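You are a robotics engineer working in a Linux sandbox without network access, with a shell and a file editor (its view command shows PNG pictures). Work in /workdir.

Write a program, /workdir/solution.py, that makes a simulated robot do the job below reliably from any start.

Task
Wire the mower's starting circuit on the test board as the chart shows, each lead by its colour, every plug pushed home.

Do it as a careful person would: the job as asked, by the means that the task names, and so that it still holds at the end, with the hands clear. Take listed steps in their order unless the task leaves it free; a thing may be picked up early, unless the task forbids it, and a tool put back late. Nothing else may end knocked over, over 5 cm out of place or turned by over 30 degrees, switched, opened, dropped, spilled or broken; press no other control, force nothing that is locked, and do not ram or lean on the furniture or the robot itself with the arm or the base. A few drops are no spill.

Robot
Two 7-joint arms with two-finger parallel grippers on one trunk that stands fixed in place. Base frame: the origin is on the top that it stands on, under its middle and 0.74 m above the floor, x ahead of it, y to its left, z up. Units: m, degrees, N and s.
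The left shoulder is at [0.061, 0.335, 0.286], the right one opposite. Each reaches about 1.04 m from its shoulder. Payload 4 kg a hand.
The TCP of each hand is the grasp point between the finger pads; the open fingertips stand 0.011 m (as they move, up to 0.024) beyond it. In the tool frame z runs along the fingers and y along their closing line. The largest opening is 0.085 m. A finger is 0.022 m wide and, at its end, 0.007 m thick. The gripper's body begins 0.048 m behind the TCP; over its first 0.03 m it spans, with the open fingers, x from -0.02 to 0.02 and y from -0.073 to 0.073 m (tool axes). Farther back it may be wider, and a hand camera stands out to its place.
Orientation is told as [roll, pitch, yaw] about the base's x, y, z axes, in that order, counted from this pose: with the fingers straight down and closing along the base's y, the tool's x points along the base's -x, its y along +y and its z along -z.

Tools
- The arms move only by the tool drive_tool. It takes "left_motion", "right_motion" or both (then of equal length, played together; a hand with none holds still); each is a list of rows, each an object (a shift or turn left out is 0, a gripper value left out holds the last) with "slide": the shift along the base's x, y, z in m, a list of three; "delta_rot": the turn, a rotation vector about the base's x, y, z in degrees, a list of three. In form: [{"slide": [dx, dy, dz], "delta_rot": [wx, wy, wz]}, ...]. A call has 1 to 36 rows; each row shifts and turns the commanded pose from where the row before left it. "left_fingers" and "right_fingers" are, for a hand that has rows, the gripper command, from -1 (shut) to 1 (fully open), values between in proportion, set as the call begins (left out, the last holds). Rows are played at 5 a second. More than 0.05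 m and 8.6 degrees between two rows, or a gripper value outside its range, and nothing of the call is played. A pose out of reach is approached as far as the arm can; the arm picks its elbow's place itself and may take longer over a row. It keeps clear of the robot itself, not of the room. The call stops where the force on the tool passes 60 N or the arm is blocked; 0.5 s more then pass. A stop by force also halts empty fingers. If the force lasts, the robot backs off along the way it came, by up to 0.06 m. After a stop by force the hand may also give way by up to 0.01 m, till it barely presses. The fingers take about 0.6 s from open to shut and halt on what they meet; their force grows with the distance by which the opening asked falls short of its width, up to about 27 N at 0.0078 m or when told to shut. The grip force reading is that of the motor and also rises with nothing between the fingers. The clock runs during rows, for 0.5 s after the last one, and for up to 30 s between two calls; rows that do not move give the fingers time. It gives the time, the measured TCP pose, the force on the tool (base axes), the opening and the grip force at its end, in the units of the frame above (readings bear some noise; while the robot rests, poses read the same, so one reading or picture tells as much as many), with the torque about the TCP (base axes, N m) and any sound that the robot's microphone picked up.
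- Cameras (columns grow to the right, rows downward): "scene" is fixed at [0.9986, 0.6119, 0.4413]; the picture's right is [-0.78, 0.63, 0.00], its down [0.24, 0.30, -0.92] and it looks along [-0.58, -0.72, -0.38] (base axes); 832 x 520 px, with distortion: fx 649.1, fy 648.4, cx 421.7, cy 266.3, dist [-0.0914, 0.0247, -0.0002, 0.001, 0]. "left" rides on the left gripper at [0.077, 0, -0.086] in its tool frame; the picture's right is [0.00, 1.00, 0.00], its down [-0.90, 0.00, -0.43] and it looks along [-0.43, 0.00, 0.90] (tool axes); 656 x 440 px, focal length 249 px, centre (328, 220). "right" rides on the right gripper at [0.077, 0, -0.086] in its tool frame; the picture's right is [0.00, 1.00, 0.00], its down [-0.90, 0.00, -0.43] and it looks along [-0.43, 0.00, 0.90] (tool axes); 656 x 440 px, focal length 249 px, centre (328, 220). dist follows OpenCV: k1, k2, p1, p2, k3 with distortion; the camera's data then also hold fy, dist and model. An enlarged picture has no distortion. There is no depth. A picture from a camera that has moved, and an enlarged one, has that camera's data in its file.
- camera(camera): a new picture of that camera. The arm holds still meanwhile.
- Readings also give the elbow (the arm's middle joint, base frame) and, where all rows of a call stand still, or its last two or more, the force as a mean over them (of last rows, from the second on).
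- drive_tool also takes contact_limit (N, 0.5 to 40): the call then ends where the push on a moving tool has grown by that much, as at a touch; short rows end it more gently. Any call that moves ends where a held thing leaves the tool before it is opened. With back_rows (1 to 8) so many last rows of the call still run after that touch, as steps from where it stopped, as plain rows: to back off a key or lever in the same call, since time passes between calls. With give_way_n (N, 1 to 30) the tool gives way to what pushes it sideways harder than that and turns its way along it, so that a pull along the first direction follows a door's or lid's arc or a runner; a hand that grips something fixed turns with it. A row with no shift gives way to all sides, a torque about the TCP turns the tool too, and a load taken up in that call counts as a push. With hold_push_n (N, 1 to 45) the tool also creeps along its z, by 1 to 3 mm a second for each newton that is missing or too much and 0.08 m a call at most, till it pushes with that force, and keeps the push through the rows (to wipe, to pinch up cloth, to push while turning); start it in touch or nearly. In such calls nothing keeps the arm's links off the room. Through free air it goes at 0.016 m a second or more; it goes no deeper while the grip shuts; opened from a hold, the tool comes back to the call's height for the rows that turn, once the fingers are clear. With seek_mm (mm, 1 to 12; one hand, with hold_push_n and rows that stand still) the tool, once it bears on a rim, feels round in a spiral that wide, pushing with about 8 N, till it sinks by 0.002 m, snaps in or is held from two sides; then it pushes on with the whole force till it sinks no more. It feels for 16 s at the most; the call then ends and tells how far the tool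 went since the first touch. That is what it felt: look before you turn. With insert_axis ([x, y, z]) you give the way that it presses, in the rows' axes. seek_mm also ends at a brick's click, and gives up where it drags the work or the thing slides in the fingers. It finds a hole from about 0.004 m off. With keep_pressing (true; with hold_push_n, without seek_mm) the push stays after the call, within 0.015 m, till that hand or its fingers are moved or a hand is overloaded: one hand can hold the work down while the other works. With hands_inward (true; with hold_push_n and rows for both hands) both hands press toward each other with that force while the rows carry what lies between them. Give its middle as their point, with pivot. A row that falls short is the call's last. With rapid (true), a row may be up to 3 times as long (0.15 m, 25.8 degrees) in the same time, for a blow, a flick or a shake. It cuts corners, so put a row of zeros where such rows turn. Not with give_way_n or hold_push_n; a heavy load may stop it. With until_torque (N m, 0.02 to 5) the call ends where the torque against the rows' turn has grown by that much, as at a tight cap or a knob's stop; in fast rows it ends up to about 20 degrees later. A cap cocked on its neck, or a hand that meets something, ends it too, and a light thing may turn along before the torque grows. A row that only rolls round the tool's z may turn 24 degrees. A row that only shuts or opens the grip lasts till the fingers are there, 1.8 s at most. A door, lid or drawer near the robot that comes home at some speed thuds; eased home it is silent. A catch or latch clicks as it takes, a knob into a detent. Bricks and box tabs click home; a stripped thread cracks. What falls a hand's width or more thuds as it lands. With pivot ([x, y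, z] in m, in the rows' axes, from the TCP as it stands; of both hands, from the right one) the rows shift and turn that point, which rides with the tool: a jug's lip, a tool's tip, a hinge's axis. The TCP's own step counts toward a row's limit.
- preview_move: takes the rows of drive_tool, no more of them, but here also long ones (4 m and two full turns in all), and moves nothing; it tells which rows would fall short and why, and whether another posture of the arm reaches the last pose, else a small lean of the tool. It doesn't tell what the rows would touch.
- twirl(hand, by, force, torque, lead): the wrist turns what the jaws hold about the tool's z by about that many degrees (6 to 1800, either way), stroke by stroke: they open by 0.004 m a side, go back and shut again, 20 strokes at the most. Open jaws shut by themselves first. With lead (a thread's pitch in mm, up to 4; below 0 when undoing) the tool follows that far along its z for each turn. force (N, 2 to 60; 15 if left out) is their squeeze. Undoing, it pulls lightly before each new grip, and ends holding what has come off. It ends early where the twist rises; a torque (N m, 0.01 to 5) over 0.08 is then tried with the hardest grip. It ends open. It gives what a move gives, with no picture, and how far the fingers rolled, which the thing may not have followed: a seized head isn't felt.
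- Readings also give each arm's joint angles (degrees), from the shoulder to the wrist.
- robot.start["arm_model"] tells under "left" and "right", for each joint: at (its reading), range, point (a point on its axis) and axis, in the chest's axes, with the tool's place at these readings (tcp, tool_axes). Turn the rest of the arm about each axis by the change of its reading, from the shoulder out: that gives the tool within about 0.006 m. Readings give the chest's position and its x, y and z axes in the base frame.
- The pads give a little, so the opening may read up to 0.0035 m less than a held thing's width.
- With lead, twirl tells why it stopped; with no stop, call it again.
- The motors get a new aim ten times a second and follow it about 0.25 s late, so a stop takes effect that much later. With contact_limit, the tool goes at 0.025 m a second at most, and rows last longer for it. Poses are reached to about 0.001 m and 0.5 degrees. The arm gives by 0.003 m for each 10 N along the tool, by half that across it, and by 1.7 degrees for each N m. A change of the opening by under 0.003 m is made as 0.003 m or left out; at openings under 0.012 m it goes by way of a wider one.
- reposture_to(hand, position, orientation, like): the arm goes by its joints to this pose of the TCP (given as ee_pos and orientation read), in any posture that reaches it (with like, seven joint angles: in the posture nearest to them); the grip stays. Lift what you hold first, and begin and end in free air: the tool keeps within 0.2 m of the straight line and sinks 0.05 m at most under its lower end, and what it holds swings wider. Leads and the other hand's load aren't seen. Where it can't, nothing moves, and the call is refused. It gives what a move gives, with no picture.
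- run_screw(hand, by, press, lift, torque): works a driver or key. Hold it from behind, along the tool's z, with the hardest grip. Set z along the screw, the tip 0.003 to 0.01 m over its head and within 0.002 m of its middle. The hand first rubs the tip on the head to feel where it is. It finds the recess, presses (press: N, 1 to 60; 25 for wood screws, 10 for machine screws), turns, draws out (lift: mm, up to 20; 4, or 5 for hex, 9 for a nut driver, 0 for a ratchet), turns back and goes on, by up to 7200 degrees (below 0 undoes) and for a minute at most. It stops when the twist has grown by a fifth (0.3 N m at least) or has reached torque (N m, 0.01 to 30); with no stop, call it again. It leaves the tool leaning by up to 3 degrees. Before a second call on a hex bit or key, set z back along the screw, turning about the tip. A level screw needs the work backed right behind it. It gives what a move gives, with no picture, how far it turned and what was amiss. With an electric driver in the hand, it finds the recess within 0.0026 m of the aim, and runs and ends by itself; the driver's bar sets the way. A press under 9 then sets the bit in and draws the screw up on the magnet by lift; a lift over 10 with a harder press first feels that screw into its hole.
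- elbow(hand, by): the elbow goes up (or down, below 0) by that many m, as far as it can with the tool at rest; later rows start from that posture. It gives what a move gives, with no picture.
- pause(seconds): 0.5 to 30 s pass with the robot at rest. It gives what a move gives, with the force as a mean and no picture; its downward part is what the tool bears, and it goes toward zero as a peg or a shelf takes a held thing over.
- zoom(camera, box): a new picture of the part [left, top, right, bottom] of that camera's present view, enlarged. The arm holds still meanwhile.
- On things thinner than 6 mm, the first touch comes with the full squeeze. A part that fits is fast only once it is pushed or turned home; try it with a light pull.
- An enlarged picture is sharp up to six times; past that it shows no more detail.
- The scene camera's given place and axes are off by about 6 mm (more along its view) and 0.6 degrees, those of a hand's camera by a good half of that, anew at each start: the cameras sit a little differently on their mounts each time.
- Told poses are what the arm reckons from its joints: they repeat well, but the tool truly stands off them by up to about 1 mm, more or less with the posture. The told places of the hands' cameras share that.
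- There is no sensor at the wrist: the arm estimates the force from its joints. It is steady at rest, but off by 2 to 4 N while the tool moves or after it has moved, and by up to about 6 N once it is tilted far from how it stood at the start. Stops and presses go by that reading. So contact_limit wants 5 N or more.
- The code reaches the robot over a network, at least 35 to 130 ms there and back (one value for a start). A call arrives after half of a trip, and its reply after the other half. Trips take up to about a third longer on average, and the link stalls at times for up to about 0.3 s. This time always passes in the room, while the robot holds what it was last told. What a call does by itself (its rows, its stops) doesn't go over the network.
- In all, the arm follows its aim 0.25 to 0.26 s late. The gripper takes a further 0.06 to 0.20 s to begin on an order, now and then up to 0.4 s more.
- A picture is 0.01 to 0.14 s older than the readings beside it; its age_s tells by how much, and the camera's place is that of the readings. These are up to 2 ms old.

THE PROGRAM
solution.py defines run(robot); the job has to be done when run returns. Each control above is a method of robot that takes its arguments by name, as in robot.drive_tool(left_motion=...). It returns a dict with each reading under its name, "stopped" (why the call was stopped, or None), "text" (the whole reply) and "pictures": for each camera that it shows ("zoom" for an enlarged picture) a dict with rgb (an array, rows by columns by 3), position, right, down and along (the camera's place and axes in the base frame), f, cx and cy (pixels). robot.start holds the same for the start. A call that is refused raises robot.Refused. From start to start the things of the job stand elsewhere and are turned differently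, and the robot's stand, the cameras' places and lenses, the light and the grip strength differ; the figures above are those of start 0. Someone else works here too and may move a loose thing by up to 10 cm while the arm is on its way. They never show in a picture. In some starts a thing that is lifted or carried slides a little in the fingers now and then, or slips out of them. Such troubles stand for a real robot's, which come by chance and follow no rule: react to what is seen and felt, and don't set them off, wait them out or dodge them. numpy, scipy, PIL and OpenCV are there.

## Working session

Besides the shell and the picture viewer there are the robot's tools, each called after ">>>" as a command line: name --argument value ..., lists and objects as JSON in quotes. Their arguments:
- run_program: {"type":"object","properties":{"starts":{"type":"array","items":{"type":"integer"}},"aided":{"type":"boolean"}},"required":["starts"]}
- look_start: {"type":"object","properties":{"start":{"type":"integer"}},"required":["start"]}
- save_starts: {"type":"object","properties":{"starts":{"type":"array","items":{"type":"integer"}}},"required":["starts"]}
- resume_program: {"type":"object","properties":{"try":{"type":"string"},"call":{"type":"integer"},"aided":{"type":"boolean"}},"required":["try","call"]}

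Start 0 reads:
time: 0.0
left_ee_pos: [0.5375, 0.0791, 0.3017]
left_orientation: [0.0, 0.0, 0.0]
left_ft_force: [0.0, 0.0, 0.0]
left_ft_torque: [0.0, 0.0, 0.0]
left_opening: 0.0851
left_finger_force: 0.0
left_joint angles: [13.6, 35.4, -28.4, 62.0, 16.0, 86.1, 141.6]
left_elbow: [0.2962, 0.2791, 0.631]
right_ee_pos: [0.554, -0.4869, 0.2367]
right_orientation: [0.0, 0.0, 0.0]
right_ft_force: [0.0, 0.0, 0.0]
right_ft_torque: [0.0, 0.0, 0.0]
right_opening: 0.0851
right_finger_force: 0.1
right_joint angles: [10.2, 37.6, 50.9, 78.1, -29.0, 77.7, -139.3]
right_elbow: [0.3179, -0.291, 0.6159]
chest position: [-0.0001, -0.0, 0.2858]
chest axes: [[1.0, -0.0002, 0.0], [0.0002, 1.0, 0.0], [0.0, 0.0, 1.0]]
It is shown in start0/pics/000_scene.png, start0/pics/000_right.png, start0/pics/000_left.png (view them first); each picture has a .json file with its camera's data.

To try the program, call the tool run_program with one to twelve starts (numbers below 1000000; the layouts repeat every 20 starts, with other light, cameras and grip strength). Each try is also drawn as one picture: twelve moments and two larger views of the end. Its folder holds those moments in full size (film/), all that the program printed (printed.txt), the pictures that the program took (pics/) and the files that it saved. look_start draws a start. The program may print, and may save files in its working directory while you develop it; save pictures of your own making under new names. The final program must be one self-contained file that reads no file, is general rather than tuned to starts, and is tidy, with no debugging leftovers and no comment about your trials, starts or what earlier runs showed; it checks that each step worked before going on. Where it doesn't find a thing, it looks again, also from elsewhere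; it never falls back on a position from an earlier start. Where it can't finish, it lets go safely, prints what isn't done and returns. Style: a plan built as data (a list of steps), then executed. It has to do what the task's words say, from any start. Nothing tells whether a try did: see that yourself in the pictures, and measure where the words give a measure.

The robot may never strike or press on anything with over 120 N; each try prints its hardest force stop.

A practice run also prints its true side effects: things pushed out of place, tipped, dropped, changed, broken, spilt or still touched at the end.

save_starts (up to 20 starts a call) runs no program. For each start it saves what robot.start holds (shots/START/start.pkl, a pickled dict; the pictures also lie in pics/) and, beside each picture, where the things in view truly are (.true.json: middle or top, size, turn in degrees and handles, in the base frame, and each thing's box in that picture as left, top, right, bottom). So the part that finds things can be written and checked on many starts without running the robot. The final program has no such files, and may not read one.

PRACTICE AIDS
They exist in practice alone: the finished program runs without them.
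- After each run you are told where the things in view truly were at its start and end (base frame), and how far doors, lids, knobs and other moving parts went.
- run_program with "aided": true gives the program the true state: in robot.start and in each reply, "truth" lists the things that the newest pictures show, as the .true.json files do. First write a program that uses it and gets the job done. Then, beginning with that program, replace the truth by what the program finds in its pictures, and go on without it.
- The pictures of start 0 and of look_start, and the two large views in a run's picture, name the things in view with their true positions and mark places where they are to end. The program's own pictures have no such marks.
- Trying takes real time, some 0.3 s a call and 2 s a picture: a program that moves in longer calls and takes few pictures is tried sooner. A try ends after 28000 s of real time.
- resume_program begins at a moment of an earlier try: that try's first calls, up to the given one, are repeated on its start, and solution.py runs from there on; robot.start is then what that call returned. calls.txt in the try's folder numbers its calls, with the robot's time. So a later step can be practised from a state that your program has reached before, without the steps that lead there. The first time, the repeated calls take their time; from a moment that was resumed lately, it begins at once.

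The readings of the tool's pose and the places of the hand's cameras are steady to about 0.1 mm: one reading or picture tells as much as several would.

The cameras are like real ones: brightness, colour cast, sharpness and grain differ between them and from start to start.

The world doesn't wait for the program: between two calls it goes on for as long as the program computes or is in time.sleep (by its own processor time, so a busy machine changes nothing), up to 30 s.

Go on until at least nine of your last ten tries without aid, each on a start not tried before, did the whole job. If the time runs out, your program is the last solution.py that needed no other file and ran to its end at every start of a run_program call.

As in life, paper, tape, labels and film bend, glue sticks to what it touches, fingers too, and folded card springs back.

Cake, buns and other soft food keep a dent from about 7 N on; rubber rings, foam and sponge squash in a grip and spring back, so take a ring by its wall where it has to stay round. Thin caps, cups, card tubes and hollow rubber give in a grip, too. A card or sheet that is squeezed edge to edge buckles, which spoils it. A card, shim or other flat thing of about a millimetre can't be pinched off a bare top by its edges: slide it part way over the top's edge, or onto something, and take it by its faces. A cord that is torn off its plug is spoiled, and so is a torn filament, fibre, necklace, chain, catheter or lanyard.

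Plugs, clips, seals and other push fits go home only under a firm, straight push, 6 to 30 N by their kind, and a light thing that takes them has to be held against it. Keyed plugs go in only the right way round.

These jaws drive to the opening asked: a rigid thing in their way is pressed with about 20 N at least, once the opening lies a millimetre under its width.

```bash
cd /workdir; ls -laR . | head -50; cat start0/pics/*.json; nproc; free -g; python3 -V; pip list 2>/dev/null
```

```text
.:
total 16
drwxr-xr-x  4 agent agent 4096 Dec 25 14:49 .
drwxr-xr-x 22 root  root  4096 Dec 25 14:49 ..
drwxr-xr-x  2 agent agent 4096 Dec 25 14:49 pics
drwxr-xr-x  3 agent agent 4096 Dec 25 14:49 start0

./pics:
total 8
drwxr-xr-x 2 agent agent 4096 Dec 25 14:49 .
drwxr-xr-x 4 agent agent 4096 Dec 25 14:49 ..

./start0:
total 12
drwxr-xr-x 3 agent agent 4096 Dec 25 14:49 .
drwxr-xr-x 4 agent agent 4096 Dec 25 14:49 ..
drwxr-xr-x 2 agent agent 4096 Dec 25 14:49 pics

./start0/pics:
total 1460
drwxr-xr-x 2 agent agent   4096 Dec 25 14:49 .
drwxr-xr-x 3 agent agent   4096 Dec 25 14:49 ..
-rw-r--r-- 1 agent agent    193 Jan  1  1970 000_left.json
-rw-r--r-- 1 agent agent 433838 Jan  1  1970 000_left.png
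-rw-r--r-- 1 agent agent    194 Jan  1  1970 000_right.json
-rw-r--r-- 1 agent agent 388685 Jan  1  1970 000_right.png
-rw-r--r-- 1 agent agent    273 Jan  1  1970 000_scene.json
-rw-r--r-- 1 agent agent 650010 Jan  1  1970 000_scene.png
{"position": [0.4606, 0.0797, 0.3875], "right": [0.0021, 1.0, 0.0002], "down": [0.9018, -0.002, 0.432], "along": [0.432, -0.0007, -0.9018], "f": 248.8, "cx": 328.0, "cy": 220.0, "age_s": 0.031}{"position": [0.4772, -0.4875, 0.323], "right": [0.0013, 1.0, 0.0002], "down": [0.902, -0.0012, 0.4317], "along": [0.4317, -0.0004, -0.902], "f": 248.8, "cx": 328.0, "cy": 220.0, "age_s": 0.029}{"position": [0.9986, 0.6119, 0.4413], "right": [-0.78, 0.6258, 0.0], "down": [0.2393, 0.2982, -0.924], "along": [-0.5783, -0.7207, -0.3824], "f": 649.1, "cx": 421.7, "cy": 266.3, "fy": 648.4, "dist": [-0.0914, 0.0247, -0.0002, 0.001, 0], "model": "radial", "age_s": 0.029}2
               total        used        free      shared  buff/cache   available
Mem:               3           0           3           0           0           3
Swap:              0           0           0
Python 3.13.15
```

View /workdir/start0/pics/000_scene.png

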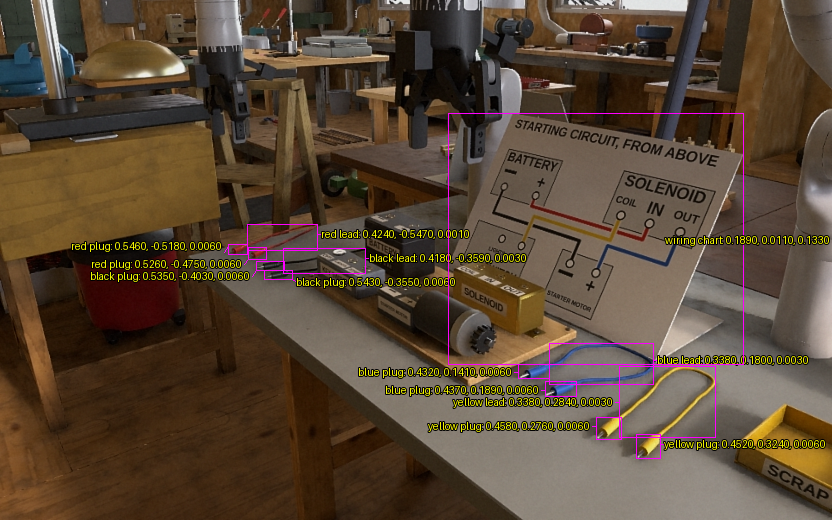

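View /workdir/start0/pics/000_left.png

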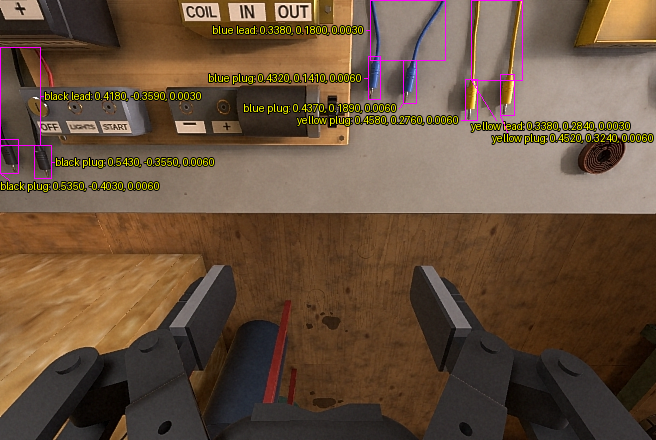

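View /workdir/start0/pics/000_right.png

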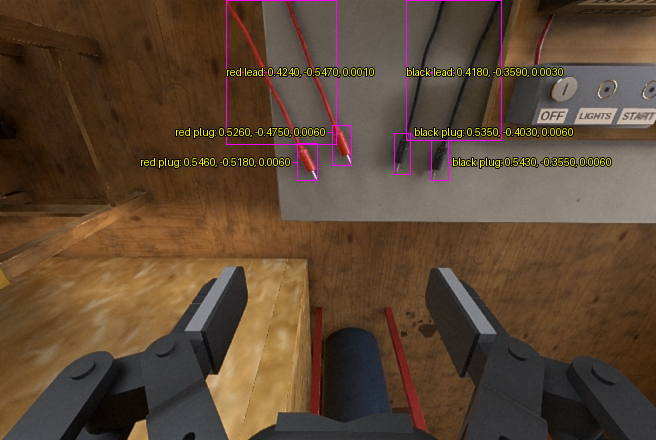

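>>> save_starts --starts '[0,1,2,3,4,5,6,7,8,9,10,11,12,13,14,15,16,17,18,19]'

```text
shots/0: start.pkl, pics/000_scene.true.json, pics/000_right.true.json, pics/000_left.true.json
shots/1: start.pkl, pics/000_scene.true.json, pics/000_right.true.json, pics/000_left.true.json
shots/2: start.pkl, pics/000_scene.true.json, pics/000_right.true.json, pics/000_left.true.json
shots/3: start.pkl, pics/000_scene.true.json, pics/000_right.true.json, pics/000_left.true.json
shots/4: start.pkl, pics/000_scene.true.json, pics/000_right.true.json, pics/000_left.true.json
shots/5: start.pkl, pics/000_scene.true.json, pics/000_right.true.json, pics/000_left.true.json
shots/6: start.pkl, pics/000_scene.true.json, pics/000_right.true.json, pics/000_left.true.json
shots/7: start.pkl, pics/000_scene.true.json, pics/000_right.true.json, pics/000_left.true.json
shots/8: start.pkl, pics/000_scene.true.json, pics/000_right.true.json, pics/000_left.true.json
shots/9: start.pkl, pics/000_scene.true.json, pics/000_right.true.json, pics/000_left.true.json
shots/10: start.pkl, pics/000_scene.true.json, pics/000_right.true.json, pics/000_left.true.json
shots/11: start.pkl, pics/000_scene.true.json, pics/000_right.true.json, pics/000_left.true.json
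shots/12: start.pkl, pics/000_scene.true.json, pics/000_right.true.json, pics/000_left.true.json
shots/13: start.pkl, pics/000_scene.true.json, pics/000_right.true.json, pics/000_left.true.json
shots/14: start.pkl, pics/000_scene.true.json, pics/000_right.true.json, pics/000_left.true.json
shots/15: start.pkl, pics/000_scene.true.json, pics/000_right.true.json, pics/000_left.true.json
shots/16: start.pkl, pics/000_scene.true.json, pics/000_right.true.json, pics/000_left.true.json
shots/17: start.pkl, pics/000_scene.true.json, pics/000_right.true.json, pics/000_left.true.json
shots/18: start.pkl, pics/000_scene.true.json, pics/000_right.true.json, pics/000_left.true.json
shots/19: start.pkl, pics/000_scene.true.json, pics/000_right.true.json, pics/000_left.true.json
```

```bash
cd /workdir; ls -R shots/0; cat shots/0/pics/000_scene.true.json; echo; cat shots/0/pics/000_left.true.json; echo; python3 -c "
import pickle,pprint
d=pickle.load(open('shots/0/start.pkl','rb'))
for k,v in d.items():
    if k=='pictures':
        for c,p in v.items(): print(c,{a:(b if a!='rgb' else b.shape) for a,b in p.items()})
    else: print(k, v)
"; python3 -c "
import numpy, scipy, cv2, PIL; print(numpy.__version__, scipy.__version__, cv2.__version__, PIL.__version__)"; python3 -c "import matplotlib"; python3 -c "import torch"; python3 -c "import sklearn"; fc-list | head; which gcc g++
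```

```text
shots/0:
pics
start.pkl

shots/0/pics:
000_left.json
000_left.png
000_left.true.json
000_right.json
000_right.png
000_right.true.json
000_scene.json
000_scene.png
000_scene.true.json
{"time_s": 0.0, "things": [{"name": "red lead", "centre": [0.424, -0.547, 0.001], "corners": [[0.525, -0.528, 0.006], [0.505, -0.484, 0.006], [0.346, -0.565, 0.001], [0.358, -0.599, -0.008]], "top_z": 0.006, "box": [247, 224, 317, 250]}, {"name": "red plug", "centre": [0.546, -0.518, 0.006], "size": [0.012, 0.012, 0.05], "yaw": 115.0, "tilt": 90, "foot_top_z": [-0.002, 0.013], "box": [228, 244, 247, 254]}, {"name": "red plug", "centre": [0.526, -0.475, 0.006], "size": [0.012, 0.012, 0.05], "yaw": 115.0, "tilt": 90, "foot_top_z": [-0.002, 0.013], "box": [248, 247, 266, 259]}, {"name": "blue lead", "centre": [0.338, 0.18, 0.003], "corners": [[0.414, 0.191, 0.006], [0.289, 0.222, 0.002], [0.288, 0.158, 0.002], [0.409, 0.143, 0.006]], "top_z": 0.006, "box": [549, 343, 653, 384]}, {"name": "blue plug", "centre": [0.432, 0.141, 0.006], "size": [0.012, 0.012, 0.05], "yaw": 84.0, "tilt": 90, "foot_top_z": [0.0, 0.012], "box": [518, 364, 549, 378]}, {"name": "blue plug", "centre": [0.437, 0.189, 0.006], "size": [0.012, 0.012, 0.05], "yaw": 84.0, "tilt": 90, "foot_top_z": [0.0, 0.012], "box": [545, 381, 576, 396]}, {"name": "black lead", "centre": [0.418, -0.359, 0.003], "corners": [[0.52, -0.352, 0.006], [0.339, -0.331, 0.002], [0.332, -0.366, 0.002], [0.512, -0.399, 0.006]], "top_z": 0.006, "box": [283, 248, 365, 273]}, {"name": "black plug", "centre": [0.535, -0.403, 0.006], "size": [0.012, 0.012, 0.05], "yaw": 81.0, "tilt": 90, "foot_top_z": [0.0, 0.012], "box": [256, 261, 284, 270]}, {"name": "black plug", "centre": [0.543, -0.355, 0.006], "size": [0.012, 0.012, 0.05], "yaw": 81.0, "tilt":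 90, "foot_top_z": [0.0, 0.012], "box": [264, 270, 292, 279]}, {"name": "yellow lead", "centre": [0.338, 0.284, 0.003], "corners": [[0.436, 0.273, 0.006], [0.429, 0.32, 0.006], [0.263, 0.297, 0.002], [0.266, 0.255, 0.002]], "top_z": 0.006, "box": [619, 366, 715, 437]}, {"name": "yellow plug", "centre": [0.458, 0.276, 0.006], "size": [0.012, 0.012, 0.05], "yaw": 98.0, "tilt": 90, "foot_top_z": [0.0, 0.012], "box": [596, 417, 621, 439]}, {"name": "yellow plug", "centre": [0.452, 0.324, 0.006], "size": [0.012, 0.012, 0.05], "yaw": 98.0, "tilt": 90, "foot_top_z": [0.0, 0.012], "box": [636, 434, 660, 458]}, {"name": "wiring chart", "centre": [0.189, 0.011, 0.133], "size": [0.42, 0.193, 0.265], "yaw": 91.0, "tilt": 0, "foot_top_z": [0.0, 0.265], "box": [448, 113, 743, 364]}]}
{"time_s": 0.0, "things": [{"name": "red lead", "centre": [0.424, -0.547, 0.001], "corners": [[0.525, -0.528, 0.006], [0.505, -0.484, 0.006], [0.346, -0.565, 0.001], [0.358, -0.599, -0.008]], "top_z": 0.006}, {"name": "red plug", "centre": [0.546, -0.518, 0.006], "size": [0.012, 0.012, 0.05], "yaw": 115.0, "tilt": 90, "foot_top_z": [-0.002, 0.013]}, {"name": "red plug", "centre": [0.526, -0.475, 0.006], "size": [0.012, 0.012, 0.05], "yaw": 115.0, "tilt": 90, "foot_top_z": [-0.002, 0.013]}, {"name": "blue lead", "centre": [0.338, 0.18, 0.003], "corners": [[0.414, 0.191, 0.006], [0.289, 0.222, 0.002], [0.288, 0.158, 0.002], [0.409, 0.143, 0.006]], "top_z": 0.006, "box": [370, 0, 445, 60]}, {"name": "blue plug", "centre": [0.432, 0.141, 0.006], "size": [0.012, 0.012, 0.05], "yaw": 84.0, "tilt": 90, "foot_top_z": [0.0, 0.012], "box": [368, 56, 380, 99]}, {"name": "blue plug", "centre": [0.437, 0.189, 0.006], "size": [0.012, 0.012, 0.05], "yaw": 84.0, "tilt": 90, "foot_top_z": [0.0, 0.012], "box": [403, 60, 416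, 103]}, {"name": "black lead", "centre": [0.418, -0.359, 0.003], "corners": [[0.52, -0.352, 0.006], [0.339, -0.331, 0.002], [0.332, -0.366, 0.002], [0.512, -0.399, 0.006]], "top_z": 0.006, "box": [0, 47, 40, 145]}, {"name": "black plug", "centre": [0.535, -0.403, 0.006], "size": [0.012, 0.012, 0.05], "yaw": 81.0, "tilt": 90, "foot_top_z": [0.0, 0.012], "box": [0, 139, 18, 173]}, {"name": "black plug", "centre": [0.543, -0.355, 0.006], "size": [0.012, 0.012, 0.05], "yaw": 81.0, "tilt": 90, "foot_top_z": [0.0, 0.012], "box": [34, 145, 51, 178]}, {"name": "yellow lead", "centre": [0.338, 0.284, 0.003], "corners": [[0.436, 0.273, 0.006], [0.429, 0.32, 0.006], [0.263, 0.297, 0.002], [0.266, 0.255, 0.002]], "top_z": 0.006, "box": [471, 0, 522, 80]}, {"name": "yellow plug", "centre": [0.458, 0.276, 0.006], "size": [0.012, 0.012, 0.05], "yaw": 98.0, "tilt": 90, "foot_top_z": [0.0, 0.012], "box": [465, 79, 477, 120]}, {"name": "yellow plug", "centre": [0.452, 0.324, 0.006], "size": [0.012, 0.012, 0.05], "yaw": 98.0, "tilt": 90, "foot_top_z": [0.0, 0.012], "box": [500, 74, 514, 115]}, {"name": "wiring chart", "centre": [0.189, 0.011, 0.133], "size": [0.42, 0.193, 0.265], "yaw": 91.0, "tilt": 0, "foot_top_z": [0.0, 0.265]}]}
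stopped None
text time: 0.0
left_ee_pos: [0.5375, 0.0791, 0.3017]
left_orientation: [0.0, 0.0, 0.0]
left_ft_force: [0.0, 0.0, 0.0]
left_ft_torque: [0.0, 0.0, 0.0]
left_opening: 0.0851
left_finger_force: 0.0
left_joint angles: [13.6, 35.4, -28.4, 62.0, 16.0, 86.1, 141.6]
left_elbow: [0.2962, 0.2791, 0.631]
right_ee_pos: [0.554, -0.4869, 0.2367]
right_orientation: [0.0, 0.0, 0.0]
right_ft_force: [0.0, 0.0, 0.0]
right_ft_torque: [0.0, 0.0, 0.0]
right_opening: 0.0851
right_finger_force: 0.1
right_joint angles: [10.2, 37.6, 50.9, 78.1, -29.0, 77.7, -139.3]
right_elbow: [0.3179, -0.291, 0.6159]
chest position: [-0.0001, -0.0, 0.2858]
chest axes: [[1.0, -0.0002, 0.0], [0.0002, 1.0, 0.0], [0.0, 0.0, 1.0]]
time 0.0
left_ee_pos [0.5375, 0.0791, 0.3017]
left_orientation [0.0, 0.0, 0.0]
left_ft_force [0.0, 0.0, 0.0]
left_ft_torque [0.0, 0.0, 0.0]
left_opening 0.0851
left_finger_force 0.0
left_joint angles [13.6, 35.4, -28.4, 62.0, 16.0, 86.1, 141.6]
left_elbow [0.2962, 0.2791, 0.631]
right_ee_pos [0.554, -0.4869, 0.2367]
right_orientation [0.0, 0.0, 0.0]
right_ft_force [0.0, 0.0, 0.0]
right_ft_torque [0.0, 0.0, 0.0]
right_opening 0.0851
right_finger_force 0.1
right_joint angles [10.2, 37.6, 50.9, 78.1, -29.0, 77.7, -139.3]
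right_elbow [0.3179, -0.291, 0.6159]
chest position [-0.0001, -0.0, 0.2858]
chest axes [[1.0, -0.0002, 0.0], [0.0002, 1.0, 0.0], [0.0, 0.0, 1.0]]
scene {'position': array([0.9986, 0.6119, 0.4413]), 'right': array([-0.78  ,  0.6258,  0.    ]), 'down': array([ 0.2393,  0.2982, -0.924 ]), 'along': array([-0.5783, -0.7207, -0.3824]), 'f': 649.1, 'cx': 421.7, 'cy': 266.3, 'fy': 648.4, 'dist': array([-0.0914,  0.0247, -0.0002,  0.001 ,  0.    ]), 'model': 'radial', 'age_s': 0.029, 'rgb': (520, 832, 3)}
right {'position': array([ 0.4772, -0.4875,  0.323 ]), 'right': array([1.3e-03, 1.0e+00, 2.0e-04]), 'down': array([ 0.902 , -0.0012,  0.4317]), 'along': array([ 4.317e-01, -4.000e-04, -9.020e-01]), 'f': 248.8, 'cx': 328.0, 'cy': 220.0, 'age_s': 0.029, 'rgb': (440, 656, 3)}
left {'position': array([0.4606, 0.0797, 0.3875]), 'right': array([2.1e-03, 1.0e+00, 2.0e-04]), 'down': array([ 0.9018, -0.002 ,  0.432 ]), 'along': array([ 4.320e-01, -7.000e-04, -9.018e-01]), 'f': 248.8, 'cx': 328.0, 'cy': 220.0, 'age_s': 0.031, 'rgb': (440, 656, 3)}
arm_model {'left': {'at': [13.59, 35.37, -28.35, 62.03, 16.0, 86.13, 141.57], 'range': [[-175.0, 175.0], [-126.0, 126.0], [-175.0, 175.0], [2.0, 145.0], [-175.0, 175.0], [-117.0, 117.0], [-175.0, 175.0]], 'point': [[0.06, 0.33, -0.1283], [0.0613, 0.3352, 0.0], [0.1811, 0.3128, 0.1716], [0.2958, 0.2793, 0.3449], [0.4549, 0.1452, 0.3326], [0.5376, 0.0793, 0.3255], [0.5375, 0.0792, 0.158]], 'axis': [[0.0, 0.0, -1.0], [0.2349, 0.972, 0.0], [0.5626, -0.136, 0.8155], [0.5832, 0.7644, -0.2749], [0.7814, -0.6204, -0.0673], [0.6218, 0.7832, 0.0001], [0.0001, 0.0, -1.0]], 'slides': [False, False, False, False, False, False, False], 'tcp': [0.5375, 0.0792, 0.016], 'tool_axes': [[-1.0, 0.0003, -0.0001], [0.0003, 1.0, 0.0], [0.0001, 0.0, -1.0]]}, 'right': {'at':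 [10.24, 37.61, 50.89, 78.07, -28.98, 77.73, -139.26], 'range': [[-175.0, 175.0], [-126.0, 126.0], [-175.0, 175.0], [2.0, 145.0], [-175.0, 175.0], [-117.0, 117.0], [-175.0, 175.0]], 'point': [[0.06, -0.33, -0.1283], [0.061, -0.3353, 0.0], [0.1884, -0.3187, 0.1667], [0.3179, -0.2913, 0.3304], [0.4753, -0.4195, 0.283], [0.5539, -0.487, 0.2604], [0.5539, -0.4868, 0.093]], 'axis': [[0.0, 0.0, 1.0], [-0.1778, 0.9841, 0.0], [-0.6005, -0.1085, -0.7922], [0.4928, 0.73, -0.4735], [-0.7402, 0.6378, 0.2128], [0.6527, 0.7576, -0.0002], [0.0004, -0.0001, 1.0]], 'slides': [False, False, False, False, False, False, False], 'tcp': [0.5539, -0.4868, -0.0491], 'tool_axes': [[-1.0, 0.0, 0.0004], [0.0, 1.0, 0.0001], [-0.0004, 0.0001, -1.0]]}}
2.3.5 1.16.1 4.12.0 12.3.0Traceback (most recent call last):
  File "<string>", line 1, in <module>
    import matplotlib
ModuleNotFoundError: No module named 'matplotlib'
Traceback (most recent call last):
  File "<string>", line 1, in <module>
    import torch
ModuleNotFoundError: No module named 'torch'
Traceback (most recent call last):
  File "<string>", line 1, in <module>
    import sklearn
ModuleNotFoundError: No module named 'sklearn'
bash: fc-list: command not found
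which: no gcc in (/usr/local/sbin:/usr/local/bin:/usr/sbin:/usr/bin:/sbin:/bin)
which: no g++ in (/usr/local/sbin:/usr/local/bin:/usr/sbin:/usr/bin:/sbin:/bin)
```

```bash
cd /workdir; mkdir -p w; python3 -c "
from PIL import Image
for g in range(5):
    im=Image.new('RGB',(1664,1040))
    for i in range(4):
        a=Image.open(f'shots/{g*4+i}/pics/000_scene.png')
        im.paste(a,((i%2)*832,(i//2)*520))
    im.save(f'w/sc{g}.png')
"
```

```text
(no output)
```

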